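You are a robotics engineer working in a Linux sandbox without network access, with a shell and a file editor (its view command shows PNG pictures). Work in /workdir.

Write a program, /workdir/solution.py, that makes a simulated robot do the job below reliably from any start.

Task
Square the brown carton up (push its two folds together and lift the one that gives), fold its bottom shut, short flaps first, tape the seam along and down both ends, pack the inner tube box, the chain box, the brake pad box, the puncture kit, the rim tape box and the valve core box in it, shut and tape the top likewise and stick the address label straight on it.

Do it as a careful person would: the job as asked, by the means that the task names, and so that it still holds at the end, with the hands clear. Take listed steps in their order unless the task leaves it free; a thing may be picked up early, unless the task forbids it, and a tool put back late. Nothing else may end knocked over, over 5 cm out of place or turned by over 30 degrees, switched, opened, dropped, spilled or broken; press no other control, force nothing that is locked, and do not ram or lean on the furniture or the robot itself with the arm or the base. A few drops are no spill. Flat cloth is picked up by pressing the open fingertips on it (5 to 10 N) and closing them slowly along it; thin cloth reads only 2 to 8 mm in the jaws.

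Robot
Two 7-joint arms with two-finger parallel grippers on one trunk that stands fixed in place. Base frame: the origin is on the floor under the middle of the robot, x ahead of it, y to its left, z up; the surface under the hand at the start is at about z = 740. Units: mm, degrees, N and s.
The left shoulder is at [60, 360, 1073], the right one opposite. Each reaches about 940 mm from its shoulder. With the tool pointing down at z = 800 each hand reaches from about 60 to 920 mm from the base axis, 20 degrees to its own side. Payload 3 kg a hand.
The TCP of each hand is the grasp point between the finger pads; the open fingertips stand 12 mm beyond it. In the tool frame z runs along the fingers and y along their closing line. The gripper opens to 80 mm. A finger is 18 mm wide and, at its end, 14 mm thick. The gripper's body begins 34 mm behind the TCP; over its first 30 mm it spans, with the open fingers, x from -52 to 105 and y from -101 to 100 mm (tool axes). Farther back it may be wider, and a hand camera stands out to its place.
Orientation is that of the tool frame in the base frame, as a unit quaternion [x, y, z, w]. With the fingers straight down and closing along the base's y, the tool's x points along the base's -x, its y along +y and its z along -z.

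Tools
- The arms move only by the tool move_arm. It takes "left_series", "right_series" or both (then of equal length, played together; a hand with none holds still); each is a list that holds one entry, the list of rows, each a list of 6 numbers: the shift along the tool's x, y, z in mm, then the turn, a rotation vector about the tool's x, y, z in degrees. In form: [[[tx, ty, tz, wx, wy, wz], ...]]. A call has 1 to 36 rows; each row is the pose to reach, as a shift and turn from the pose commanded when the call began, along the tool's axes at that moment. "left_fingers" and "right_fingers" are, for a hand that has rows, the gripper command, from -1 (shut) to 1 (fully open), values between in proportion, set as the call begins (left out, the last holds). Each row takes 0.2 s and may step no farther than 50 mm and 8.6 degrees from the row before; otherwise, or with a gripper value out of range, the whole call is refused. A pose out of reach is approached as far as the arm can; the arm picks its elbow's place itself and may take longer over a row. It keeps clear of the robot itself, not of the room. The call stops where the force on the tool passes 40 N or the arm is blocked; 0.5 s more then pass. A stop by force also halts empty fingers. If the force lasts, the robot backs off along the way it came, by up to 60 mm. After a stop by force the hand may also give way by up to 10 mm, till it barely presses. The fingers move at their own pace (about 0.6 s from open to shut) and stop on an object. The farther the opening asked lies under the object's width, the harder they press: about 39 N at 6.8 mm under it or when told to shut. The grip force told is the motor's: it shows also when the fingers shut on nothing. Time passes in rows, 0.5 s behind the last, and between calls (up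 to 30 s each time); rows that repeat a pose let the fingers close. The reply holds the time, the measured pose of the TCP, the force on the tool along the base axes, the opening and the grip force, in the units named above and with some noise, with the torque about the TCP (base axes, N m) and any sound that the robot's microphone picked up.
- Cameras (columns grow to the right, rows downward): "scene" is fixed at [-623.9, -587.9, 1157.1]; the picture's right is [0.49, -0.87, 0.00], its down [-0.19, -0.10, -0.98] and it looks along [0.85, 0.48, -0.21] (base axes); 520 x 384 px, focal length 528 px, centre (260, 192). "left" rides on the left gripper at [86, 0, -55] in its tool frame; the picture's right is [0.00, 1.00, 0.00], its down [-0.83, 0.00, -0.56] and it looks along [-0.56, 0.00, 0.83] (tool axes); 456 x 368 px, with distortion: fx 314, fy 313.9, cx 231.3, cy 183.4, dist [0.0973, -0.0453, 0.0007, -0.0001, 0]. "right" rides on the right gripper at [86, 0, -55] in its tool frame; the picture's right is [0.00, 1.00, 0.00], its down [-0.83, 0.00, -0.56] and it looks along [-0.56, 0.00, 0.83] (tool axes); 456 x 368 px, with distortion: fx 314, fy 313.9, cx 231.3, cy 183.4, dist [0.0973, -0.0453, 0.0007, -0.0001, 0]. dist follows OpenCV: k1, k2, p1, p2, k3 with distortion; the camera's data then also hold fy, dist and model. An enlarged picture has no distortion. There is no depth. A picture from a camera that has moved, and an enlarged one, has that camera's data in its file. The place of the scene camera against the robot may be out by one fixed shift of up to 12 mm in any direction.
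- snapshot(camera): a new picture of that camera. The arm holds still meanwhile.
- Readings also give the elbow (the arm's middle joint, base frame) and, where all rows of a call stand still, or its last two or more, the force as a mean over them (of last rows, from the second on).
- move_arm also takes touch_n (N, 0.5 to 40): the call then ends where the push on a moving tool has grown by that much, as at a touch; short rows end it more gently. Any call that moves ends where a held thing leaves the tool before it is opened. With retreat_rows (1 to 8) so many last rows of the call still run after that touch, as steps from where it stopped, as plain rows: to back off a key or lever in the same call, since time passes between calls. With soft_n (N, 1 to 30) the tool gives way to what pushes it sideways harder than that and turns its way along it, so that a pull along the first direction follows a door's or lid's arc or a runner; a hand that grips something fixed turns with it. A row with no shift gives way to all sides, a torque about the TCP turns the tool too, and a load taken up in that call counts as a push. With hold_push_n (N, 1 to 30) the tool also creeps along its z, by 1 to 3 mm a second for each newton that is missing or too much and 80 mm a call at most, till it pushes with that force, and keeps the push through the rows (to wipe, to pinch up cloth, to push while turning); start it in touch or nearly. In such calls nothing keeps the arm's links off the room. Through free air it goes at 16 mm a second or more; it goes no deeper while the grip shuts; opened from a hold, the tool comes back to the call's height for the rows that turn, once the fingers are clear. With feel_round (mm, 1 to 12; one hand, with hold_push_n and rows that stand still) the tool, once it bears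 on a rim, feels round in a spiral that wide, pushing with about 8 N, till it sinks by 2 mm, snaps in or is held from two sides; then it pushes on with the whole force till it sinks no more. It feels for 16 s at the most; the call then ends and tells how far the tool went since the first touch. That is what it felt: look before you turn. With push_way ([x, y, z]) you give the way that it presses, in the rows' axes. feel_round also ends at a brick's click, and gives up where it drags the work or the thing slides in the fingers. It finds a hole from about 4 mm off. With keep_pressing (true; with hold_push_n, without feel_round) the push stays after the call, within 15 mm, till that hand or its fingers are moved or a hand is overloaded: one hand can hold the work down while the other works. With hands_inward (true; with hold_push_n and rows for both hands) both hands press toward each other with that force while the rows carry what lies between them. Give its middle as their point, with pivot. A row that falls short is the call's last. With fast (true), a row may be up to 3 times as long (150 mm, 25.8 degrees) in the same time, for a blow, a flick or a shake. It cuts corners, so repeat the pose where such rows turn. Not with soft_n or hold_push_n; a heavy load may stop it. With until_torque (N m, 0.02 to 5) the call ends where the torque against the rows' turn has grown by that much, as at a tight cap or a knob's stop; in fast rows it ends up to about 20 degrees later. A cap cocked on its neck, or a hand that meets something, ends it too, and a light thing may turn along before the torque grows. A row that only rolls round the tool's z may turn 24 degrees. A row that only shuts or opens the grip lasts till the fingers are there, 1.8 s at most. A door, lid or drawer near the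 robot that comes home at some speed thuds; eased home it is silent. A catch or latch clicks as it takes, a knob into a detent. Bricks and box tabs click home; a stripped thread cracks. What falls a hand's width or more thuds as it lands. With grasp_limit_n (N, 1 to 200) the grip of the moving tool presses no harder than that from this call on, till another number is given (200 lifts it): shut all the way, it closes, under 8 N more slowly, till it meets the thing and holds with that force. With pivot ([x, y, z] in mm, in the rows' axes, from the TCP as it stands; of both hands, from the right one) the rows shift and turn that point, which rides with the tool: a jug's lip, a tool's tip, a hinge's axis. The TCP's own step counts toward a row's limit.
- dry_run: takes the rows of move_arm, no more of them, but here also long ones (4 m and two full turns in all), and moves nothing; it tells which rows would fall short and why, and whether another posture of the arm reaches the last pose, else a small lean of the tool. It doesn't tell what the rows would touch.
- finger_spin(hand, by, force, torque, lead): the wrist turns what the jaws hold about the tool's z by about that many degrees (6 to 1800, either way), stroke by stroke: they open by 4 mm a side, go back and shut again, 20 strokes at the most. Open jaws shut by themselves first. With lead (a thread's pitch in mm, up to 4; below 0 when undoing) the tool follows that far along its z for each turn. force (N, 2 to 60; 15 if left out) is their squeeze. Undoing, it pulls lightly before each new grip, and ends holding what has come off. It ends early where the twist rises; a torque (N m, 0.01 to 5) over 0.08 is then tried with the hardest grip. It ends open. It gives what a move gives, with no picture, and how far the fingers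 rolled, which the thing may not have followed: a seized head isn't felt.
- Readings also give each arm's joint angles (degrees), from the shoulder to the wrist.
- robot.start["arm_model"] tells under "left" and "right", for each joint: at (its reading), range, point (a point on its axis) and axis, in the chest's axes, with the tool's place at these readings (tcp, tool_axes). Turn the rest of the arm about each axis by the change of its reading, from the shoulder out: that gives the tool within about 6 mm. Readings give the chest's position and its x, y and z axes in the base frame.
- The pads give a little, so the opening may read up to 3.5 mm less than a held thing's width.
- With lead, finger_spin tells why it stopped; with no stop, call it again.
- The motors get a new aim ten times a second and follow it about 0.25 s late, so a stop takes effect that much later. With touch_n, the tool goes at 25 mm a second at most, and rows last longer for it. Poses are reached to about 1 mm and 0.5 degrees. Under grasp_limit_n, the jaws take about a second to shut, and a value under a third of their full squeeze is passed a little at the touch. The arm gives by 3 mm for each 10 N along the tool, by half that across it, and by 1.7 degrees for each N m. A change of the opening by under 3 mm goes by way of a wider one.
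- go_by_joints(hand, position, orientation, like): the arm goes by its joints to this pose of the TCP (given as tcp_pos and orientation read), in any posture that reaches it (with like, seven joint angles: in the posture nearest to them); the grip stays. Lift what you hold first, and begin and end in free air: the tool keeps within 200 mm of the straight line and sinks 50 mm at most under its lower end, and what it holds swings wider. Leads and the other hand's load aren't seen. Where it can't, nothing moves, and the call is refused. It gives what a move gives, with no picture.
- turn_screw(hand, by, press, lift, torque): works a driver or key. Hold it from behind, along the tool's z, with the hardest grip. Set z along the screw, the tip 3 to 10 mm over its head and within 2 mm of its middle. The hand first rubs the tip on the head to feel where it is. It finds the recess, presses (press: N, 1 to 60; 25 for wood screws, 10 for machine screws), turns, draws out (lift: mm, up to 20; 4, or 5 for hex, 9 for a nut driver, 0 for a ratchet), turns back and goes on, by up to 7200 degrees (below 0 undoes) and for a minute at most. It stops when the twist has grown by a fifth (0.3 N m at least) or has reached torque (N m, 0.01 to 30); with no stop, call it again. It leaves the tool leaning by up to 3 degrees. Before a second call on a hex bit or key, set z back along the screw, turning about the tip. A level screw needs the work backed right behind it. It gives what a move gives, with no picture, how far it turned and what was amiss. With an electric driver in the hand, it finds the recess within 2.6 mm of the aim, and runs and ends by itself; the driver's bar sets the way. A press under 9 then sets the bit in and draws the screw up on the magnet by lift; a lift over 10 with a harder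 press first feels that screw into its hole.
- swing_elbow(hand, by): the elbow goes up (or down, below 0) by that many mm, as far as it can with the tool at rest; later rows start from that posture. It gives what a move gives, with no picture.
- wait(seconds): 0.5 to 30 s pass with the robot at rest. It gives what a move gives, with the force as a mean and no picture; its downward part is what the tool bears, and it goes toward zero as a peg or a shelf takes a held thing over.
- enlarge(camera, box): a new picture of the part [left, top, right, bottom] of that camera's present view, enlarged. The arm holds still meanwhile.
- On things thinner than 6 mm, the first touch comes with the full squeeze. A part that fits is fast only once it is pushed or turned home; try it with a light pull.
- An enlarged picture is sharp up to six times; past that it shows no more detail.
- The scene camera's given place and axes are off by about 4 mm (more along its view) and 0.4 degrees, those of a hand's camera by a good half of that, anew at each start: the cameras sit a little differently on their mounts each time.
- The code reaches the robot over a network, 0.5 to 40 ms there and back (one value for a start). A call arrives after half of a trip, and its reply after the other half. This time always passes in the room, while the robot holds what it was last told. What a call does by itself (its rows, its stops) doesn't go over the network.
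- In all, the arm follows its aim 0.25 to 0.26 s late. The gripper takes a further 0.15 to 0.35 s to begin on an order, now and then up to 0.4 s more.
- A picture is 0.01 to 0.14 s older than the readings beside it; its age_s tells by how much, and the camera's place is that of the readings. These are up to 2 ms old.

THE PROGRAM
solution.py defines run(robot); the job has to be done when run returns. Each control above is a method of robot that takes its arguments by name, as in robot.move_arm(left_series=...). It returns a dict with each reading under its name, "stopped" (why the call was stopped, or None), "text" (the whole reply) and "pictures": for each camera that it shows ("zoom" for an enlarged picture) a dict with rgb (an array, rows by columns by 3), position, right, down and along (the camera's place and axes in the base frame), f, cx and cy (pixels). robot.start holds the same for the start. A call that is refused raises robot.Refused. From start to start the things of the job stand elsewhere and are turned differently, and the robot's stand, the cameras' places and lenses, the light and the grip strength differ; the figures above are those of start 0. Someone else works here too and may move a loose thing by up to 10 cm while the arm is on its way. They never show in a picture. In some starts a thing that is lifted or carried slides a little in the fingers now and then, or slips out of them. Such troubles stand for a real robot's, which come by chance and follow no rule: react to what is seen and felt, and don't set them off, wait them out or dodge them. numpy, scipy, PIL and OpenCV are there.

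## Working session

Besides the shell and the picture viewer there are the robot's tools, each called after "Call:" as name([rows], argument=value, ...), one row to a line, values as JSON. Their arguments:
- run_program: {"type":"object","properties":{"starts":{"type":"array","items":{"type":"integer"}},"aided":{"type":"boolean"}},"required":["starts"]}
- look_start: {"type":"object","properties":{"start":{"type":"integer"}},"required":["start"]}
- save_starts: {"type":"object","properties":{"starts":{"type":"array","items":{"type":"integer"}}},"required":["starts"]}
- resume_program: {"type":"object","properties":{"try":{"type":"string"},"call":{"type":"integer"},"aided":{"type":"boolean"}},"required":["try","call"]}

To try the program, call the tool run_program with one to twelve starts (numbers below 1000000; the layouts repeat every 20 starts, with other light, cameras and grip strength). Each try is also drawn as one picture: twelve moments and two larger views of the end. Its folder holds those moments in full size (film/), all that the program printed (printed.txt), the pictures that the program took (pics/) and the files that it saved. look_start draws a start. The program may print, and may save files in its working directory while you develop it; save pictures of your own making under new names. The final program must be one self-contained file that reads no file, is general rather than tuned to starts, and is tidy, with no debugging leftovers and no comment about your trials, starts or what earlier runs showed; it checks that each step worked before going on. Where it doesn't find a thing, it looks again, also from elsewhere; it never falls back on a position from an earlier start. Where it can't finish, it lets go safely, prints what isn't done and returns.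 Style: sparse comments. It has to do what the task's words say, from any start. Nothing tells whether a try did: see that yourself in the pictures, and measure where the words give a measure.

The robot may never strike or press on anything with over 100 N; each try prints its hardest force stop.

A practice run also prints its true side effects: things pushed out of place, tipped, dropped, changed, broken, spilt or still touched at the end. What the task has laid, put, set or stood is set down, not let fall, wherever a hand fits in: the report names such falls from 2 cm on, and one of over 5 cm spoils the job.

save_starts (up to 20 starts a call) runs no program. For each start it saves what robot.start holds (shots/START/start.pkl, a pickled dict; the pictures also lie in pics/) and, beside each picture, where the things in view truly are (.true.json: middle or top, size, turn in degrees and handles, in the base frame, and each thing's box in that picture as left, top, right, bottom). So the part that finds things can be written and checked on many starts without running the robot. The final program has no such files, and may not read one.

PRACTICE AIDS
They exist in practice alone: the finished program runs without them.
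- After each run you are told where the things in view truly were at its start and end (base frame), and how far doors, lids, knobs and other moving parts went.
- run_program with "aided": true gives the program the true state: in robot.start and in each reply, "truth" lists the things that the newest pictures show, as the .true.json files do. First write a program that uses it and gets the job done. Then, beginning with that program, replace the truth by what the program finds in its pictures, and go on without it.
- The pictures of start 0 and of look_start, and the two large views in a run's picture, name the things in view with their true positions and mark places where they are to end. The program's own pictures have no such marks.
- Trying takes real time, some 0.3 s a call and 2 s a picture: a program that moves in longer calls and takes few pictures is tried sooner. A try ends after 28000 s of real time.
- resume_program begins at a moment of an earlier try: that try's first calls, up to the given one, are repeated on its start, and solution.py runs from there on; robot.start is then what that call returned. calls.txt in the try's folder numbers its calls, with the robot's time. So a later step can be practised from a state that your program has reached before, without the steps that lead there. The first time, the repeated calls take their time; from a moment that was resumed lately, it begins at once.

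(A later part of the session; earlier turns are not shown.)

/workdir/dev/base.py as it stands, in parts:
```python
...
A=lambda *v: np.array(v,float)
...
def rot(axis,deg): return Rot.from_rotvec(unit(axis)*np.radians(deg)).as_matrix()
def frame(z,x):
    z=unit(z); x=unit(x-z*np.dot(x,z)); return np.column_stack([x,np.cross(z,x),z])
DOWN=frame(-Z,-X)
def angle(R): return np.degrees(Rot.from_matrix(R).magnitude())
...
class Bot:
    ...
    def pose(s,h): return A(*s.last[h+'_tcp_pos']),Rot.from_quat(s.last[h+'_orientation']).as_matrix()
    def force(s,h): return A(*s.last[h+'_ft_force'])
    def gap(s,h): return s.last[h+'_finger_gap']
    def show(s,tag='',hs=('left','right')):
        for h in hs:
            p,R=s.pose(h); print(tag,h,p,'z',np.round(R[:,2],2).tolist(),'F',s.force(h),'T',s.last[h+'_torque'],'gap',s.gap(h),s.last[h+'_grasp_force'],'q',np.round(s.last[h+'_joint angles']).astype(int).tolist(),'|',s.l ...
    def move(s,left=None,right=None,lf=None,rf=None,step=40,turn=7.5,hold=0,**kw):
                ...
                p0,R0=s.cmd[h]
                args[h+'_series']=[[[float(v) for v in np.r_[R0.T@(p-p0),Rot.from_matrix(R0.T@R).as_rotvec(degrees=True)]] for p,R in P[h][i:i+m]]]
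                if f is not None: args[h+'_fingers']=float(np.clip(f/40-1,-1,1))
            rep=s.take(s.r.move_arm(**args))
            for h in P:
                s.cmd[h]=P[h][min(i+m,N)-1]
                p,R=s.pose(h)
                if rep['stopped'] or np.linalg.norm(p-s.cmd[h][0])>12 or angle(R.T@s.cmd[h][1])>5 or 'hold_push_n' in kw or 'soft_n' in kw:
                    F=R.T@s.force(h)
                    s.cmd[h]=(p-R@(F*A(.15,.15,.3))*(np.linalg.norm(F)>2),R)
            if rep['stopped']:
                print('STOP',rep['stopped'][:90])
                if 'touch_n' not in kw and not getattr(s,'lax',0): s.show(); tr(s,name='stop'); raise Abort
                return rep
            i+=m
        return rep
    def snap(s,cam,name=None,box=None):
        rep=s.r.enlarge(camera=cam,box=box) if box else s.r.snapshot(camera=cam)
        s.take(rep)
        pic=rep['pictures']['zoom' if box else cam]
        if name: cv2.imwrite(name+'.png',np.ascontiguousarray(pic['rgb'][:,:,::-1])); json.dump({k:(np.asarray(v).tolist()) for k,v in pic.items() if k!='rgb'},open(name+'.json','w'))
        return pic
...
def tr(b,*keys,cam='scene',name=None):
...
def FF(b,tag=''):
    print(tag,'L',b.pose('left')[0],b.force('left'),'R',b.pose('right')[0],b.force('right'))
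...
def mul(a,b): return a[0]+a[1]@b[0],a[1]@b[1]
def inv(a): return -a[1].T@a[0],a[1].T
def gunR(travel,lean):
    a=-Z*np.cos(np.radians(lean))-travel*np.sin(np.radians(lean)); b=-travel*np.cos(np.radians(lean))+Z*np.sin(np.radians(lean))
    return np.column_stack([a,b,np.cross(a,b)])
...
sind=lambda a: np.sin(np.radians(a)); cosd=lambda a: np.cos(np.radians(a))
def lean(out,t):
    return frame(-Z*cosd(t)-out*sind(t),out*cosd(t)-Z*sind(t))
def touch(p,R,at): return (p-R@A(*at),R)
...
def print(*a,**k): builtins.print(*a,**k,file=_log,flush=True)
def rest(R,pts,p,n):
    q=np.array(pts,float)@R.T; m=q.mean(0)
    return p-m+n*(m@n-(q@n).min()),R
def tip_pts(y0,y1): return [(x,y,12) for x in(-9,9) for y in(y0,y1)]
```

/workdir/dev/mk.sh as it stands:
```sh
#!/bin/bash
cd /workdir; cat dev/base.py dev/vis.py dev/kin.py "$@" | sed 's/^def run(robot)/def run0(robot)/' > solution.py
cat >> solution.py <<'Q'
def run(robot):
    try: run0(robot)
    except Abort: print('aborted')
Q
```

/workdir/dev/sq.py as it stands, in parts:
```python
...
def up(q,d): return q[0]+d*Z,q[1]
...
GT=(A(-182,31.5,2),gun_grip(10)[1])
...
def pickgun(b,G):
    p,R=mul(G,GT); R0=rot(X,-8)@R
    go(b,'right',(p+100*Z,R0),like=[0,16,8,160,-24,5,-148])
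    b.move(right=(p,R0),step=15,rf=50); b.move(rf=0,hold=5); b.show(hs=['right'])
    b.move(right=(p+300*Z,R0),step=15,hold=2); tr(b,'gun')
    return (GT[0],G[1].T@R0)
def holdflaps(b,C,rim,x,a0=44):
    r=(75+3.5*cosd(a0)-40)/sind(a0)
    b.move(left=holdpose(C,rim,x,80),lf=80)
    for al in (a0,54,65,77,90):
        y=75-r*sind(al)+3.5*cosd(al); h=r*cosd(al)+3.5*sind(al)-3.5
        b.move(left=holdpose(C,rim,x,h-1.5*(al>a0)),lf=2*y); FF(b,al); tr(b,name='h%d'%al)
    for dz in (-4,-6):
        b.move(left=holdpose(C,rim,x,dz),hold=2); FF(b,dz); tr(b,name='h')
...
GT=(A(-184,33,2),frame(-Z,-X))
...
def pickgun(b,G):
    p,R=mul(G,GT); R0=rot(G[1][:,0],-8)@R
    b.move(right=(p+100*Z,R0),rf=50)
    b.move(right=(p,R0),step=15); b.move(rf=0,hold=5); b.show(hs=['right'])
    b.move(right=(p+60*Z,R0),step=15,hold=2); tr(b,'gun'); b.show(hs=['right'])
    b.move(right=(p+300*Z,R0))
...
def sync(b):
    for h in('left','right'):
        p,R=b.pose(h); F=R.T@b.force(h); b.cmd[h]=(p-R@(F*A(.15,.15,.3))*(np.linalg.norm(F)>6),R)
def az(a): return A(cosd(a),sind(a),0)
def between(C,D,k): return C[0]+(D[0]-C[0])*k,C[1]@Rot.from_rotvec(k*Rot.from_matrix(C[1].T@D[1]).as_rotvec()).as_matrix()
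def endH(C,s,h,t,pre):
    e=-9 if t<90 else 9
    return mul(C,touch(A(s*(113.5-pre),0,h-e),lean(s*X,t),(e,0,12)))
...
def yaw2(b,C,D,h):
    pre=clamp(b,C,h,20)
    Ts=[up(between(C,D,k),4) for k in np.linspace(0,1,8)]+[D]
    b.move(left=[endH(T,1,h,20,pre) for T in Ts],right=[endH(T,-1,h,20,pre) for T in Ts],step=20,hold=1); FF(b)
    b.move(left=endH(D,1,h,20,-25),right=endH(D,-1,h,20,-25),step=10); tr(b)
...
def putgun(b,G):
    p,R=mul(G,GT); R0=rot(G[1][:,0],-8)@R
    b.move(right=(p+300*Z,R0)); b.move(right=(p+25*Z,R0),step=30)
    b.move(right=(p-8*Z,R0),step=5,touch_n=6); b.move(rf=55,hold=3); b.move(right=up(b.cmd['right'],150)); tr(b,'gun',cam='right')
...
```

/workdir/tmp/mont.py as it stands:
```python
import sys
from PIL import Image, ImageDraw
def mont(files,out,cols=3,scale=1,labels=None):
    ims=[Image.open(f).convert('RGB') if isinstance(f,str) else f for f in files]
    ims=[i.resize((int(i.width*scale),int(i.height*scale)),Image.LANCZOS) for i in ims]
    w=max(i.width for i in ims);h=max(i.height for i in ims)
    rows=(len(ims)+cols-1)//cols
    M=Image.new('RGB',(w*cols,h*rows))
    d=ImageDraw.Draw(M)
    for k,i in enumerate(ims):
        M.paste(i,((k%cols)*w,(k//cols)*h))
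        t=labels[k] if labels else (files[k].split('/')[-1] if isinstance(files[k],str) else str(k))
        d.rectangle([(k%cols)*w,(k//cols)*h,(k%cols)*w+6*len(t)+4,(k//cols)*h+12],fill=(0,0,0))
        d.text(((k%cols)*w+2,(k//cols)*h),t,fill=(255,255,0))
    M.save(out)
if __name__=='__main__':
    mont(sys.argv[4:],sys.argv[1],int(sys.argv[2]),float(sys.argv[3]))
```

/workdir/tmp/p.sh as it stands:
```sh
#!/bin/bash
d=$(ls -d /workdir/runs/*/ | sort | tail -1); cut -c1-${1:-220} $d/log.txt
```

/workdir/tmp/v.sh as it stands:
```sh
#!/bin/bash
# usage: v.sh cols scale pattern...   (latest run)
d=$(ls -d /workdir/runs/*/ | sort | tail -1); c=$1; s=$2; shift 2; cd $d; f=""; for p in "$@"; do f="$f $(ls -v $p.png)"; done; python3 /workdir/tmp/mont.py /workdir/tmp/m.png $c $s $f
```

View /workdir/tmp/m.png

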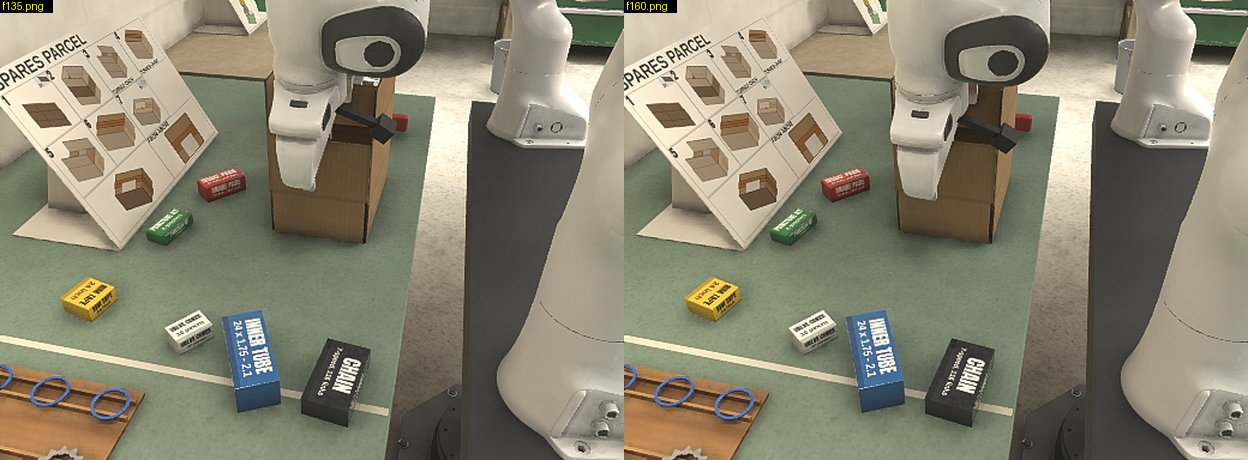

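```bash
cd /workdir; cat >> dev/sq.py <<'E'
def shorts(b,C,rim,a0,top=160):
    def H(s,al,off=0,dz=0):
        o=s*X; n=o*cosd(al)+Z*sind(al); d=-o*sind(al)+Z*cosd(al); h=o*110+rim*Z
        R=frame(-Z*cosd(15)-o*sind(15),Y)
        if al<0: q=touch(h+72*d+(1+off)*n,R,(0,-s*58,-10))
        else: q=rest(R,tip_pts(-s*40,-s*54),h+np.interp(al,[0,30,110,150],[50,42,42,33])*d+(1+off)*n,n)
        return up(mul(C,q),dz)
    def out(q,s,d): return q[0]+s*d*C[1][:,0],q[1]
    b.move(left=out(H(1,a0,0,90),1,18),right=out(H(-1,a0,0,90),-1,18),lf=80,rf=80)
    b.move(left=out(H(1,a0),1,18),right=out(H(-1,a0),-1,18),step=25)
    for al in (range(a0,0,8),list(range(5,top,10))+[top]):
        if len(al): b.move(left=[H(1,a) for a in al],right=[H(-1,a) for a in al],step=10,hold=2); FF(b,al[-1]); tr(b,name='s%d'%al[-1])
    al=range(top,69,-15)
    b.move(left=[H(1,a) for a in al]+[H(1,70,0,120)],right=[H(-1,a) for a in al]+[H(-1,70,0,120)],step=20); tr(b,name='sz')
def longs(b,C,rim,a0):
    def H(s,al,off=0,dz=0):
        o=s*Y; n=o*cosd(al)+Z*sind(al); d=-o*sind(al)+Z*cosd(al); h=o*75+rim*Z; R=lean(o,25)
        if al<-25: q=touch(h+76*d+(3.5+off)*n,R,(-9,0,-10))
        else: q=rest(R,tip_pts(-30,30),h+np.interp(al,[-25,10],[54,45])*d+(3.5+off)*n,n)
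        return up(mul(C,q),dz)
    def out(q,s,d): return q[0]+s*d*C[1][:,1],q[1]
    b.move(left=out(H(1,a0,0,90),1,18),right=out(H(-1,a0,0,90),-1,18),lf=60,rf=60)
    b.move(left=out(H(1,a0),1,18),right=out(H(-1,a0),-1,18),step=25)
    for al in (range(a0,0,8),range(0,91,10)):
        if len(al): b.move(left=[H(1,a) for a in al],right=[H(-1,a) for a in al],step=10,hold=2); FF(b,al[-1]); tr(b,name='l%d'%al[-1])
    b.move(left=H(1,90,-3.5),right=H(-1,90,-3.5),hold=2); FF(b); tr(b)
    b.move(left=[H(1,a) for a in(70,50,30)]+[H(1,30,20,80)],right=[H(-1,a) for a in(70,50,30)]+[H(-1,30,20,80)],step=15); tr(b,name='lz')
def tape(b,D,rim):
    def Gp(x,z,ln): return mul(mul(D,(A(x,0,rim+z),gunR(-X,ln))),GT)
    def F(): return D[1].T@(b.force('right')+4.2*Z)
    def rep(tag):
        g=mul(inv(D),mul(b.pose('right'),inv(GT))); print(tag,g[0]-rim*Z,'F',F(),'T %.2f'%(D[1].T@A(*b.last['right_torque']))[1],'L',D[1].T@b.force('left'),b.gap('right'))
    b.move(right=[mul(mul(D,(A(140,-100,rim+63),gunR(-X,0))),GT),Gp(150,30,0),Gp(140,-52,0)],step=25)
    x=132; b.move(right=Gp(x,-52,0),hold=2); rep('in')
    while F()[0]<4 and x>112:
        x-=2.5; b.move(right=Gp(x,-52,0),hold=1); rep(x)
    b.move(right=Gp(x,0,0),step=8,hold=1); rep('up')
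    b.move(right=[Gp(x-9+9*cosd(a),3.5+9.5*sind(a),0) for a in range(0,91,15)],step=5,hold=1); rep('arc'); tr(b)
    z=13
    for xx in (100,88,76):
        b.move(right=Gp(xx,z,0),step=6,hold=1); rep(xx); z-=(8-F()[2])/3
    b.move(left=up(b.cmd['left'],60)); tr(b)
    HP=lambda dz: mul(D,rest(lean(Y,45),tip_pts(-30,30),A(20,58,rim+3.5+dz),Z))
    b.move(left=[mul(D,(A(-40,110,rim+83),lean(az(45),20))),HP(40)],lf=50); b.move(left=HP(-7),step=8,hold=1); tr(b,name='ta')
    for xx,ln in ((40,0),(0,10),(-40,25),(-80,42),(-104,56)):
        b.move(right=Gp(xx,z,ln),step=8,hold=1); rep(xx); z-=(8-F()[2])/3
    b.move(right=[Gp(x,z,56) for x,z in((-112,11),(-124,12),(-134,6),(-135,-27))],step=4,hold=1); rep('corner'); x=-135
    while F()[0]>-2.5 and x<-115:
        x+=1.5; b.move(right=Gp(x,-27,56),hold=1); rep(x)
    for z in(-21,-27,-34,-42,-50):
        b.move(right=Gp(x,z,56),step=6,hold=1); rep(z); x+=np.clip((4+F()[0])/4,-2,.7)
    b.show(hs=['right'])
    for ln in (50,44,40,36,32,28,24,20):
        b.move(right=Gp(x,-50,ln),turn=2,hold=1); rep(ln)
        if F()[0]<-7: x+=(5+F()[0])/1.6
    b.move(right=Gp(-160,-50,20),step=5,hold=1); rep('out')
    b.move(right=Gp(-160,83,20),step=15,hold=1); rep('up'); tr(b,name='tb')
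    b.move(left=up(b.cmd['left'],80))
E
cat > dev/e1.py <<'E'
def run(robot):
    b=Bot(robot); sync(b)
    C=(A(401,-4,740),rot(Z,84.5))
    shorts(b,C,97,-66)
    D=(A(415,45,740),rot(Z,47))
    b.move(left=up(endH(C,1,160,20,-25),90),right=up(endH(C,-1,160,20,-25),90))
    yaw2(b,C,D,70); tr(b,name='y')
    b.move(left=up(b.cmd['left'],190),right=up(b.cmd['right'],190))
    longs(b,D,101,-66)
    b.snap('left','l'); b.snap('right','r')
E
dev/mk.sh dev/sq.py dev/e1.py
```

```text
(no output)
```

Call:
resume_program(try="042_start2", call=298, aided=true)

```text
start 2: the program ran to its end; ended at 513 s after 30 calls; force stops 0; side effects: none; picture: runs/043_start2/film.png
truly, at the start (base frame, mm): brown carton middle [423.0, 100.0, 742.0], turned -90.0 degrees; inner tube box middle [420.0, 412.0, 761.0], turned 117.0 degrees; brown carton inside top [378.0, 100.0, 818.0], turned -90.0 degrees; chain box middle [314.0, 415.0, 754.0], turned 84.0 degrees; brake pad box middle [600.0, 31.0, 755.0], turned -131.0 degrees; puncture kit middle [638.0, 167.0, 751.0], turned -103.0 degrees; rim tape box middle [671.0, 353.0, 752.0], turned 77.0 degrees; valve core box middle [512.0, 381.0, 752.0], turned -127.0 degrees; address label middle [423.0, -410.0, 815.0], turned -90.0 degrees; brown carton back top flap middle [512.0, -50.0, 751.0], turned to 0.0 degrees (shut 90.0, open 0.0); brown carton back wall middle [423.0, -50.0, 751.0], turned to 178.0 degrees (shut 90.0, open 0.0); brown carton back bottom flap middle [334.0, -50.0, 751.0], turned to 0.0 degrees (shut 90.0, open 0.0); brown carton front top flap middle [512.0, 100.0, 742.0], turned to 0.0 degrees (shut 90.0, open 0.0); red tape gun middle [452.0, -254.0, 769.0], turned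 0.0 degrees; brown carton left top flap middle [508.0, 135.0, 748.0], turned to 0.0 degrees (shut 90.0, open 0.0); brown carton left wall middle [423.0, 135.0, 748.0], turned to 2.0 degrees (shut 90.0, open 0.0)
truly, at the end (base frame, mm): brown carton middle [479.0, -9.0, 792.0], turned -134.0 degrees; chain box middle [425.0, 50.0, 799.0], turned -42.0 degrees; brake pad box middle [488.0, 61.0, 762.0], turned 136.0 degrees; puncture kit middle [411.0, -18.0, 758.0], turned 132.0 degrees; rim tape box middle [358.0, 21.0, 759.0], turned -41.0 degrees; valve core box middle [433.0, 102.0, 759.0], turned 137.0 degrees; address label middle [423.0, -410.0, 815.0], turned -90.0 degrees; brown carton back top flap middle [339.0, 115.0, 861.0], turned to -61.6 degrees (shut 90.0, open 0.0); brown carton front top flap middle [505.0, -34.0, 855.0], turned to -71.0 degrees (shut 90.0, open 0.0); brown carton left top flap middle [473.0, 95.0, 847.0], turned to 77.8 degrees (shut 90.0, open 0.0); brown carton right top flap middle [369.0, -11.0, 844.0], turned to 82.0 degrees (shut 90.0, open 0.0); brown carton back wall middle [363.0, 92.0, 792.0], turned to 92.5 degrees (shut 90.0, open 0.0); brown carton right wall middle [344.0, -39.0, 792.0], turned to 87.5 degrees (shut 90.0, open 0.0); brown carton left wall middle [498.0, 123.0, 792.0], turned to 87.5 degrees (shut 90.0, open 0.0); brown carton front bottom flap middle [451.0, 17.0, 742.0], turned to 90.0 degrees (shut 90.0, open 0.0); brown carton back bottom flap middle [391.0, 66.0, 742.0], turned to 90.0 degrees (shut 90.0, open 0.0)
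truly, parts that move: brown carton back top flap turns from 90 (shut) to 0 (open) degrees: 0 at the start, -67 to 0 on the way, -61.6 at the end; brown carton back wall turns from 90 (shut) to 0 (open) degrees: 178 at the start, 92.5 to 178 on the way, 92.5 at the end; brown carton back bottom flap turns from 90 (shut) to 0 (open) degrees: 0 at the start, 0 to 90.1 on the way, 90 at the end; brown carton front top flap turns from 90 (shut) to 0 (open) degrees: 0 at the start, -129.9 to 0 on the way, -71 at the end; brown carton left top flap turns from 90 (shut) to 0 (open) degrees: 0 at the start, -66.1 to 143.7 on the way, 77.8 at the end; brown carton left wall turns from 90 (shut) to 0 (open) degrees: 2 at the start, 2 to 87.5 on the way, 87.5 at the end; brown carton right top flap turns from 90 (shut) to 0 (open) degrees: -65.5 at the start, -65.5 to 152.5 on the way, 82 at the end; brown carton right wall turns from 90 (shut) to 0 (open) degrees: 87.5 at the start, 87.4 to 87.5 on the way, 87.5 at the end
```

```bash
cd /workdir; tmp/p.sh | cut -c1-200 ; tmp/v.sh 4 0.8 's-*' s160 sz y 'l*[0-9z]'
```

```text
-2 L [418.8 163.1 885.3] [-1.1  1.6 -0.1] R [ 386.3 -170.2  885.6] [-0.4 -1.7  0.5]
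    C[478.0, -8.0, 792.0] y-96.0 t90 lbf=89.9 ltf=2.2 lw=87.5 rbf=89.9 rtf=1.9 rw=87.4
160 L [416.  129.  812.1] [ -1.8 -14.9   9.3] R [ 389.4 -137.8  810.4] [0.  8.  2.2]
    C[478.0, -6.0, 792.0] y-96.0 t90 lbf=89.8 ltf=143.7 lw=87.4 rbf=89.8 rtf=152.5 rw=87.4
    C[478.0, -6.0, 792.0] y-96.0 t90 btf=-60.8 bw=92.6 ftf=-70.9 ltf=77.8 lw=87.4 rtf=82 rw=87.4
clamp L [416.6 123.2 827.5] [ 2.7 11.4 -0.6] R [ 389.8 -127.5  828.3] [ -1.6 -11.9   2.2]
 L [502.9 138.1 830.3] [5.  6.3 1.6] R [331.  -45.4 829.2] [-5.1 -6.   1.9]
    C[472.0, -4.0, 792.0] y-135.0 t90 bw=92.5 lbf=89.8 ltf=77.7 lw=87.5 rbf=89.8 rtf=81.9 rw=87.5
    C[472.0, -4.0, 792.0] y-135.0 t90 bw=92.5 lbf=89.8 ltf=77.7 lw=87.5 rbf=89.8 rtf=81.9 rw=87.5
-2 L [345.3 110.2 900.6] [0.1 0.  0.7] R [483.7 -18.9 901.3] [ 0.1 -0.7  0.4]
    C[477.0, -8.0, 792.0] y-133.0 t90 bbf=90 btf=-61.7 bw=92.5 fbf=90.1 ftf=-71 ltf=77.7 rtf=81.9
90 L [387.8  70.3 859.8] [-3.3  2.9  4. ] R [440.4  21.  860.5] [-0.3  1.1 -0.3]
    C[478.0, -9.0, 792.0] y-134.0 t90 bbf=90 btf=-64.6 bw=92.5 fbf=90 ftf=-71.4 ltf=86.9 rtf=86.9
 L [387.4  70.8 856.8] [-5.2  3.7  4.4] R [440.5  21.1 856.9] [-0.5 -0.1  1.6]
    C[479.0, -9.0, 792.0] y-134.0 t90 bbf=90 btf=-66.9 bw=92.5 fbf=90 ftf=-74.1 ltf=89.3 rtf=89.2
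    C[479.0, -9.0, 792.0] y-134.0 t90 btf=-61.6 bw=92.5 ftf=-71 ltf=77.8 lw=87.5 rtf=82 rw=87.5
```

View /workdir/tmp/m.png

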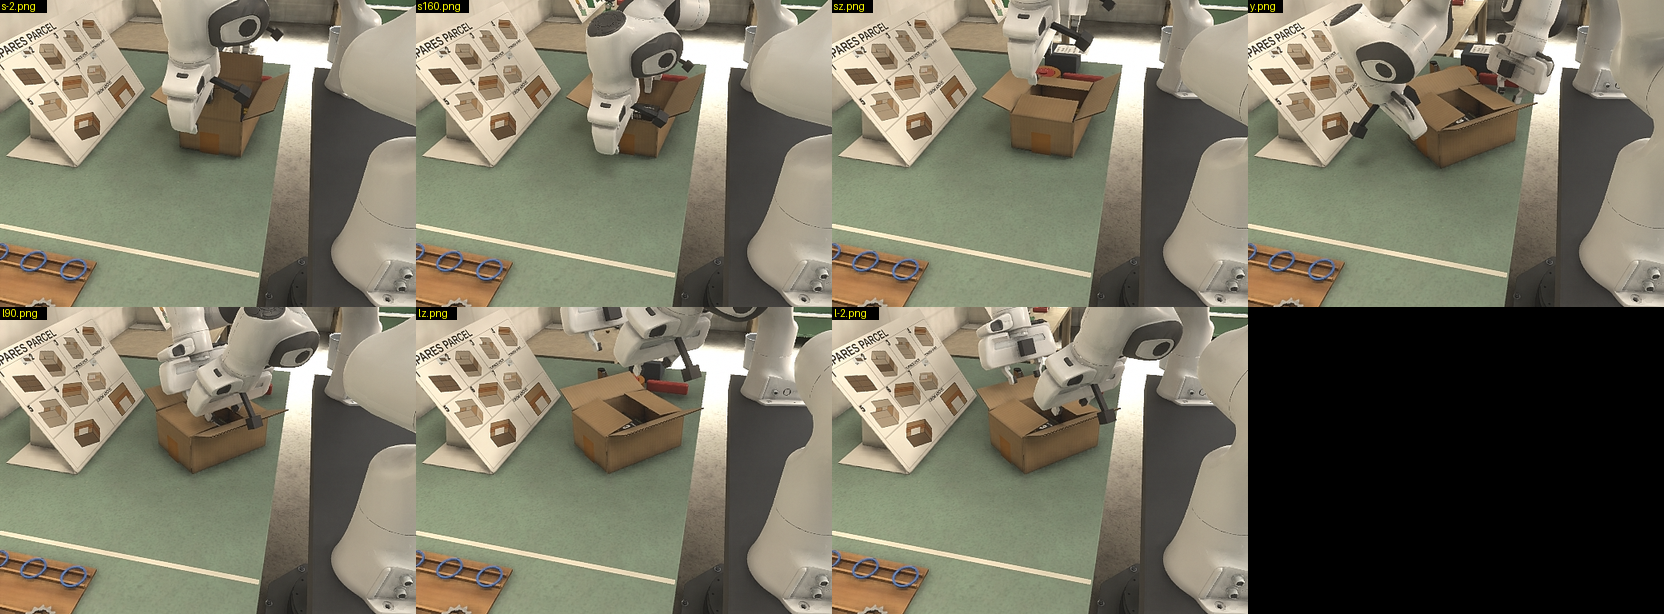

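```bash
cd /workdir; cat >> dev/sq.py <<'E'
def longH(C,rim):
    def H(s,al,off=0,dz=0,out=0):
        o=s*Y; n=o*cosd(al)+Z*sind(al); d=-o*sind(al)+Z*cosd(al); h=o*75+rim*Z; R=lean(o,28)
        if al<-28: q=touch(h+76*d+(3.5+off)*n,R,(-9,0,-18))
        else: q=rest(R,tip_pts(-30,30),h+np.interp(al,[-28,10],[46,45])*d+(3.5+off)*n,n)
        return mul(C,(q[0]+dz*Z+out*o,q[1]))
    return H
def longs_top(b,C,rim=101,a0=-66):
    H=longH(C,rim)
    P=lambda dz: mul(C,rest(lean(Y,8),tip_pts(-40,40),A(0,48,100.5+dz),Z))
    b.move(left=P(70),right=H(-1,a0,0,100,30),lf=80,rf=60)
    b.move(left=P(-4),step=12,hold=1); FF(b); tr(b,name='k0')
    for h,s in(('right',-1),('left',1)):
        if s>0: b.move(left=[P(90),H(s,a0,0,100,30)],lf=60)
        b.move(**{h:H(s,a0,0,0,30)},step=25); tr(b,name='k%s0'%h)
        for al in (range(a0,-40,8),range(-40,0,8),range(0,91,10)):
            b.move(**{h:[H(s,a) for a in al]},step=10,hold=2); FF(b,al[-1]); tr(b,name='k%s%d'%(h,al[-1]+100))
        b.move(**{h:H(s,90,-3.5)},hold=2); FF(b); tr(b)
    b.move(left=[H(1,a) for a in(70,50,30)]+[H(1,30,20,80)],right=[H(-1,a) for a in(70,50,30)]+[H(-1,30,20,80)],step=15); tr(b,name='kz')
E
cat > dev/e1.py <<'E'
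def run(robot):
    b=Bot(robot); sync(b)
    D=(A(421,42,740),rot(Z,46))
    longs_top(b,D)
E
dev/mk.sh dev/sq.py dev/e1.py; tail -1 runs/043_start2/calls.txt
```

```text
328 512.9 s snapshot
```

Call:
resume_program(try="043_start2", call=328, aided=true)

```text
start 2: the program ran to its end; ended at 544 s after 26 calls; force stops 0; side effects: none; picture: runs/044_start2/film.png
truly, at the start (base frame, mm): brown carton middle [423.0, 100.0, 742.0], turned -90.0 degrees; inner tube box middle [420.0, 412.0, 761.0], turned 117.0 degrees; brown carton inside top [378.0, 100.0, 818.0], turned -90.0 degrees; chain box middle [314.0, 415.0, 754.0], turned 84.0 degrees; brake pad box middle [600.0, 31.0, 755.0], turned -131.0 degrees; puncture kit middle [638.0, 167.0, 751.0], turned -103.0 degrees; rim tape box middle [671.0, 353.0, 752.0], turned 77.0 degrees; valve core box middle [512.0, 381.0, 752.0], turned -127.0 degrees; address label middle [423.0, -410.0, 815.0], turned -90.0 degrees; brown carton back top flap middle [512.0, -50.0, 751.0], turned to 0.0 degrees (shut 90.0, open 0.0); brown carton back wall middle [423.0, -50.0, 751.0], turned to 178.0 degrees (shut 90.0, open 0.0); brown carton back bottom flap middle [334.0, -50.0, 751.0], turned to 0.0 degrees (shut 90.0, open 0.0); brown carton front top flap middle [512.0, 100.0, 742.0], turned to 0.0 degrees (shut 90.0, open 0.0); red tape gun middle [452.0, -254.0, 769.0], turned 0.0 degrees; brown carton left top flap middle [508.0, 135.0, 748.0], turned to 0.0 degrees (shut 90.0, open 0.0); brown carton left wall middle [423.0, 135.0, 748.0], turned to 2.0 degrees (shut 90.0, open 0.0)
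truly, at the end (base frame, mm): brown carton middle [481.0, -12.0, 792.0], turned -134.0 degrees; inner tube box middle [429.0, 46.0, 764.0], turned 139.0 degrees; brown carton inside top [426.0, 41.0, 748.0], turned -134.0 degrees; chain box middle [428.0, 48.0, 799.0], turned -42.0 degrees; brake pad box middle [491.0, 57.0, 762.0], turned 136.0 degrees; valve core box middle [437.0, 100.0, 759.0], turned 136.0 degrees; brown carton front top flap middle [464.0, 4.0, 873.0], turned to 38.1 degrees (shut 90.0, open 0.0); brown carton back top flap middle [342.0, 114.0, 861.0], turned to -61.6 degrees (shut 90.0, open 0.0); brown carton right top flap middle [371.0, -13.0, 844.0], turned to 82.6 degrees (shut 90.0, open 0.0); brown carton left top flap middle [476.0, 91.0, 840.0], turned to 88.4 degrees (shut 90.0, open 0.0); brown carton back wall middle [366.0, 90.0, 792.0], turned to 92.5 degrees (shut 90.0, open 0.0); brown carton right wall middle [346.0, -41.0, 792.0], turned to 87.5 degrees (shut 90.0, open 0.0); brown carton left wall middle [502.0, 120.0, 792.0], turned to 87.5 degrees (shut 90.0, open 0.0); brown carton front bottom flap middle [454.0, 15.0, 742.0], turned to 90.0 degrees (shut 90.0, open 0.0); brown carton back bottom flap middle [394.0, 64.0, 742.0], turned to 90.0 degrees (shut 90.0, open 0.0); brown carton left bottom flap middle [476.0, 91.0, 745.0], turned to 89.7 degrees (shut 90.0, open 0.0)
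truly, parts that move: brown carton back top flap turns from 90 (shut) to 0 (open) degrees: 0 at the start, -74.5 to 0 on the way, -61.6 at the end; brown carton back wall turns from 90 (shut) to 0 (open) degrees: 178 at the start, 92.5 to 178 on the way, 92.5 at the end; brown carton back bottom flap turns from 90 (shut) to 0 (open) degrees: 0 at the start, 0 to 90 on the way, 90 at the end; brown carton front top flap turns from 90 (shut) to 0 (open) degrees: 0 at the start, -74.1 to 90.4 on the way, 38.1 at the end; brown carton left top flap turns from 90 (shut) to 0 (open) degrees: 0 at the start, -65.5 to 143.7 on the way, 88.4 at the end; brown carton left wall turns from 90 (shut) to 0 (open) degrees: 2 at the start, 2 to 87.5 on the way, 87.5 at the end; brown carton right top flap turns from 90 (shut) to 0 (open) degrees: -64.9 at the start, -64.9 to 152.5 on the way, 82.6 at the end; brown carton right wall turns from 90 (shut) to 0 (open) degrees: 87.5 at the start, 87.4 to 87.5 on the way, 87.5 at the end
```

```bash
cd /workdir; tmp/p.sh | cut -c1-200 ; tmp/v.sh 4 0.8 k0 'kright*' 'kleft[16]*' kz
```

```text
 L [385.4  76.4 849.7] [0.9 0.3 1. ] R [546.  -80.1 949. ] [-0.1  0.9  0. ]
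    C[479.0, -9.0, 792.0] y-134.0 t90 bbf=90 btf=-61.6 bw=92.5 ftf=-71 ltf=95 lw=87.5 rtf=94.3 rw=87.5
    C[479.0, -9.0, 792.0] y-134.0 t90 bbf=90 btf=-61.6 bw=92.5 ftf=-71 ltf=94.9 lw=87.5 rtf=94.2 rw=87.5
-42 L [385.1  76.4 849.7] [-0.5 -0.8  1.7] R [510.8 -46.1 875.1] [ 0.2 -1.3 -1.6]
    C[478.0, -9.0, 792.0] y-134.0 t90 bbf=90 btf=-61.6 bw=92.5 ftf=-40.4 ltf=94.9 lw=87.5 rtf=94.2 rw=87.5
-8 L [385.1  76.5 849.6] [-0.4  0.4  0.8] R [491.2 -27.1 895.1] [ 1.7 -1.8 -1.2]
    C[477.0, -9.0, 792.0] y-134.0 t90 bbf=90 btf=-61.6 bw=92.5 ftf=-9.5 ltf=94.9 lw=87.5 rtf=94.3 rw=87.5
90 L [385.1  76.5 849.7] [0.6 0.4 0.4] R [446.2  17.5 862.3] [ 2.5 -3.4  6.4]
    C[476.0, -8.0, 792.0] y-134.0 t90 bbf=90 btf=-61.5 bw=92.5 fbf=90 ftf=86.3 ltf=94.8 lw=87.5 rtf=94.3
 L [385.1  76.5 849.7] [0.6 0.5 0.5] R [446.   17.6 859.5] [ 2.7 -3.3  7.1]
    C[476.0, -8.0, 792.0] y-134.0 t90 bbf=90 btf=-61.5 bw=92.5 fbf=90 ftf=90.4 ltf=94.8 lw=87.5 rtf=94.2
    C[476.0, -8.0, 792.0] y-134.0 t90 btf=-61.5 bw=92.5 fbf=90 ftf=90.3 ltf=90 lw=87.5 rtf=90 rw=87.5
-42 L [328.7 131.2 875.4] [-1.  -0.3  0. ] R [446.9  18.1 859.5] [ 3.7 -4.6  9. ]
    C[480.0, -11.0, 792.0] y-134.0 t90 btf=-74.5 bw=92.5 fbf=90 ftf=90.3 ltf=90 lw=87.5 rtf=90
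-8 L [350.1 111.4 895.7] [-0.2 -0.3  0.1] R [446.9  18.2 859.5] [ 2.6 -4.5  8.8]
    C[480.0, -11.0, 792.0] y-134.0 t90 btf=-61.6 bw=92.5 fbf=90 ftf=90.3 ltf=90 lw=87.5 rtf=90 rw=87.5
90 L [393.3  69.8 861.3] [-9.7  7.7  5.6] R [446.9  18.1 859.4] [ 3.5 -3.4  9. ]
    C[481.0, -11.0, 792.0] y-134.0 t90 bbf=90 btf=-66.6 bw=92.6 fbf=90 ftf=90.3 ltf=90 lw=87.5 rtf=90
 L [392.7  70.2 858.2] [-10.2   9.7   6.4] R [447.   18.1 859.4] [ 3.8 -4.   8.4]
    C[481.0, -11.0, 792.0] y-134.0 t90 bbf=90 btf=-68.7 bw=92.6 fbf=90 ftf=90.3 ltf=90 lw=87.5 rtf=90
    C[481.0, -12.0, 792.0] y-134.0 t90 btf=-61.6 bw=92.5 fbf=90 ftf=38.1 ltf=88.4 lw=87.5 rtf=82.6 rw=87.5
```

View /workdir/tmp/m.png

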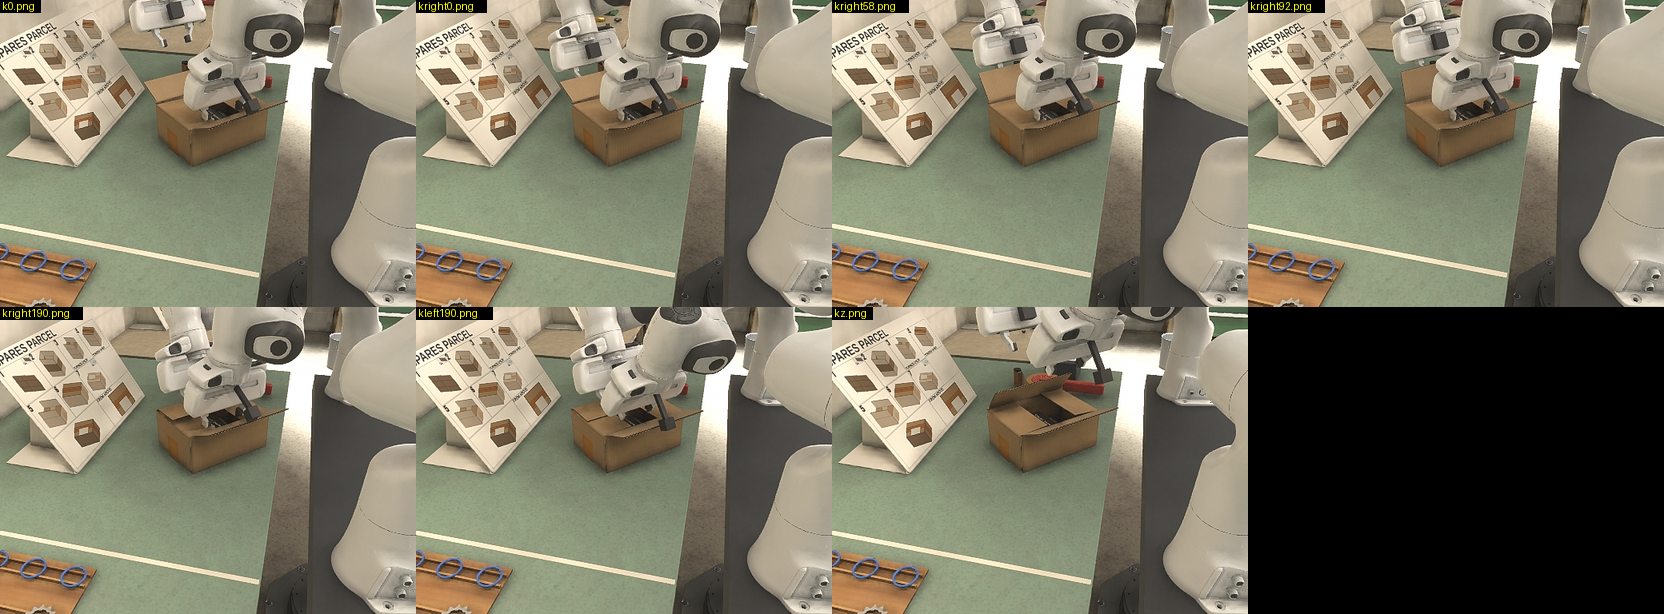

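```bash
cd /workdir; python3 - <<'E'
from PIL import Image
ims=[Image.open('runs/044_start2/%s.png'%n).crop((180,20,460,240)).resize((700,550),Image.LANCZOS) for n in('kleft0','kleft58')]
m=Image.new('RGB',(1400,550));[m.paste(i,(700*k,0)) for k,i in enumerate(ims)];m.save('tmp/m.png')
E
```

```text
(no output)
```

View /workdir/tmp/m.png

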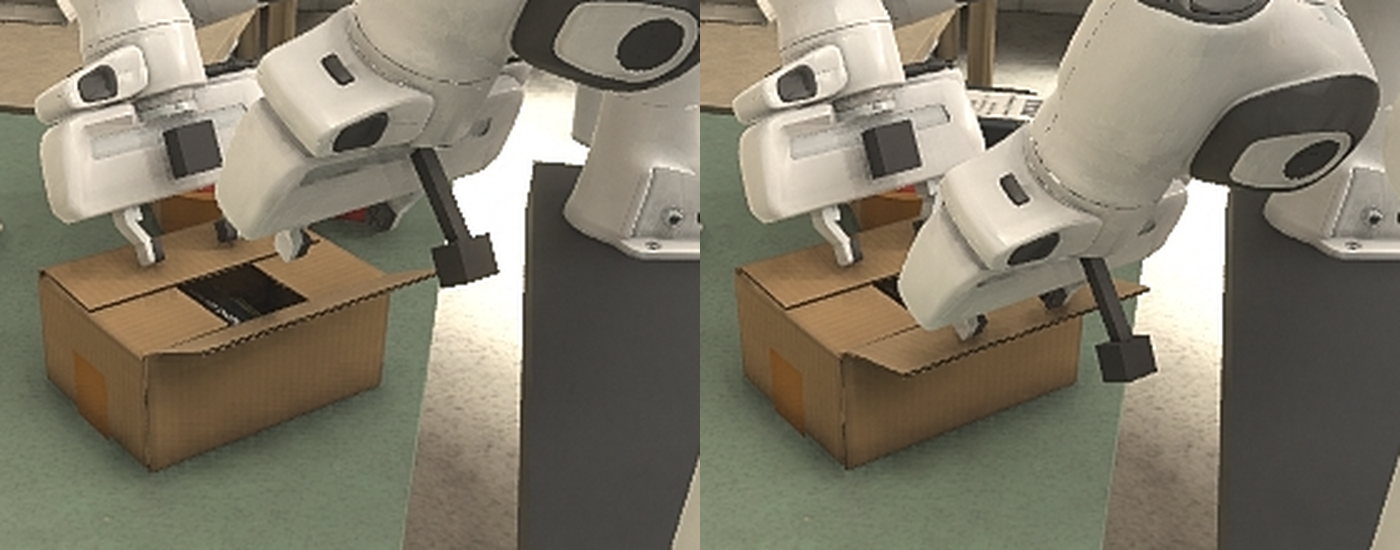

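```bash
cd /workdir; python3 - <<'E'
s=open('dev/base.py').read()
s=s.replace("""                    F=R.T@s.force(h)
""","""                    F=R.T@s.force(h)
                    if not rep['stopped']: print('SHORT',h,p-s.cmd[h][0],angle(R.T@s.cmd[h][1]),np.round(s.last[h+'_joint angles']))
""")
open('dev/base.py','w').write(s)
E
cat >> dev/sq.py <<'E'
def carry(b,C,D,rim):
    def H(T,s,pre,dz=0): return mul(T,touch(A(0,s*(78.5-pre),rim-22+dz),lean(s*Y,25),(-9,0,12)))
    b.move(left=H(C,1,-25,60),right=H(C,-1,-25,60),lf=80,rf=80); b.move(left=H(C,1,-15),right=H(C,-1,-15),step=25); pre=2
    for k in range(4):
        b.move(left=H(C,1,pre),right=H(C,-1,pre),step=8,hold=2); f=(b.force('left')-b.force('right'))@C[1][:,1]/2
        if f>11: break
        pre+=(13-f)/3.2
    FF(b,'clamp %.1f'%pre); tr(b,name='c0')
    Ts=[up(between(C,D,k),5) for k in np.linspace(0,1,8)]+[D]
    b.move(left=[H(T,1,pre) for T in Ts],right=[H(T,-1,pre) for T in Ts],step=20,hold=1); FF(b); b.show()
    b.move(left=H(D,1,-12),right=H(D,-1,-12),step=8); b.move(left=H(D,1,-12,130),right=H(D,-1,-12,130)); tr(b,name='c1')
E
cat > dev/e1.py <<'E'
def run(robot):
    b=Bot(robot); sync(b)
    C=(A(401,-4,740),rot(Z,84.5))
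    shorts(b,C,97,-66,135)
    b.move(left=(A(330,120,1040),DOWN),right=[(A(480,-200,1040),rot(Z,90)@DOWN),(A(480,-100,1040),rot(Z,174)@DOWN)])
    longs_top(b,C)
    D=(A(415,45,740),rot(Z,47))
    carry(b,C,D,101)
    G=(A(591,-304,770),rot(Z,-1))
    b.move(right=[(A(450,-250,1100),lean(az(-90),0))])
    pickgun(b,G)
    holdflaps(b,D,101,-60,38)
    tape(b,D,101)
    b.move(left=(A(400,250,1100),DOWN))
    putgun(b,G); tr(b,name='end')
E
dev/mk.sh dev/sq.py dev/e1.py
```

```text
(no output)
```

Call:
resume_program(try="042_start2", call=298, aided=true)

```text
start 2: the program ran to its end; ended at 635 s after 122 calls; force stops 0; side effects: none; picture: runs/045_start2/film.png
truly, at the start (base frame, mm): brown carton middle [423.0, 100.0, 742.0], turned -90.0 degrees; inner tube box middle [420.0, 412.0, 761.0], turned 117.0 degrees; brown carton inside top [378.0, 100.0, 818.0], turned -90.0 degrees; chain box middle [314.0, 415.0, 754.0], turned 84.0 degrees; brake pad box middle [600.0, 31.0, 755.0], turned -131.0 degrees; puncture kit middle [638.0, 167.0, 751.0], turned -103.0 degrees; rim tape box middle [671.0, 353.0, 752.0], turned 77.0 degrees; valve core box middle [512.0, 381.0, 752.0], turned -127.0 degrees; address label middle [423.0, -410.0, 815.0], turned -90.0 degrees; brown carton back top flap middle [512.0, -50.0, 751.0], turned to 0.0 degrees (shut 90.0, open 0.0); brown carton back wall middle [423.0, -50.0, 751.0], turned to 178.0 degrees (shut 90.0, open 0.0); brown carton back bottom flap middle [334.0, -50.0, 751.0], turned to 0.0 degrees (shut 90.0, open 0.0); brown carton front top flap middle [512.0, 100.0, 742.0], turned to 0.0 degrees (shut 90.0, open 0.0); red tape gun middle [452.0, -254.0, 769.0], turned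 0.0 degrees; brown carton left top flap middle [508.0, 135.0, 748.0], turned to 0.0 degrees (shut 90.0, open 0.0); brown carton left wall middle [423.0, 135.0, 748.0], turned to 2.0 degrees (shut 90.0, open 0.0)
truly, at the end (base frame, mm): brown carton middle [476.0, -5.0, 792.0], turned -133.0 degrees; inner tube box middle [422.0, 52.0, 764.0], turned 140.0 degrees; brown carton inside top [420.0, 47.0, 748.0], turned -133.0 degrees; chain box middle [422.0, 53.0, 799.0], turned -41.0 degrees; brake pad box middle [484.0, 64.0, 762.0], turned 137.0 degrees; valve core box middle [428.0, 106.0, 759.0], turned 137.0 degrees; address label middle [423.0, -410.0, 815.0], turned -90.0 degrees; red tape gun middle [452.0, -253.0, 769.0], turned -1.0 degrees; label feeder middle [449.0, -410.0, 777.0], turned -90.0 degrees; brown carton front top flap middle [448.0, 21.0, 843.0], turned to 90.2 degrees (shut 90.0, open 0.0); brown carton left top flap middle [469.0, 97.0, 839.0], turned to 90.0 degrees (shut 90.0, open 0.0); brown carton back top flap middle [387.0, 69.0, 843.0], turned to 90.3 degrees (shut 90.0, open 0.0); brown carton front bottom flap middle [448.0, 21.0, 742.0], turned to 90.0 degrees (shut 90.0, open 0.0); brown carton left wall middle [494.0, 126.0, 792.0], turned to 87.4 degrees (shut 90.0, open 0.0); brown carton back wall middle [359.0, 95.0, 792.0], turned to 92.6 degrees (shut 90.0, open 0.0); brown carton back bottom flap middle [387.0, 69.0, 742.0], turned to 90.0 degrees (shut 90.0, open 0.0)
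truly, parts that move: brown carton back top flap turns from 90 (shut) to 0 (open) degrees: 0 at the start, -60.8 to 90.3 on the way, 90.3 at the end; brown carton back wall turns from 90 (shut) to 0 (open) degrees: 178 at the start, 92.5 to 178 on the way, 92.6 at the end; brown carton back bottom flap turns from 90 (shut) to 0 (open) degrees: 0 at the start, 0 to 90 on the way, 90 at the end; brown carton front top flap turns from 90 (shut) to 0 (open) degrees: 0 at the start, -70.9 to 90.3 on the way, 90.2 at the end; brown carton left top flap turns from 90 (shut) to 0 (open) degrees: 0 at the start, -65.5 to 131.9 on the way, 90 at the end; brown carton left wall turns from 90 (shut) to 0 (open) degrees: 2 at the start, 2 to 87.5 on the way, 87.4 at the end; brown carton right top flap turns from 90 (shut) to 0 (open) degrees: -64.9 at the start, -64.9 to 131 on the way, 90 at the end; brown carton right wall turns from 90 (shut) to 0 (open) degrees: 87.5 at the start, 87.4 to 87.5 on the way, 87.4 at the end
```

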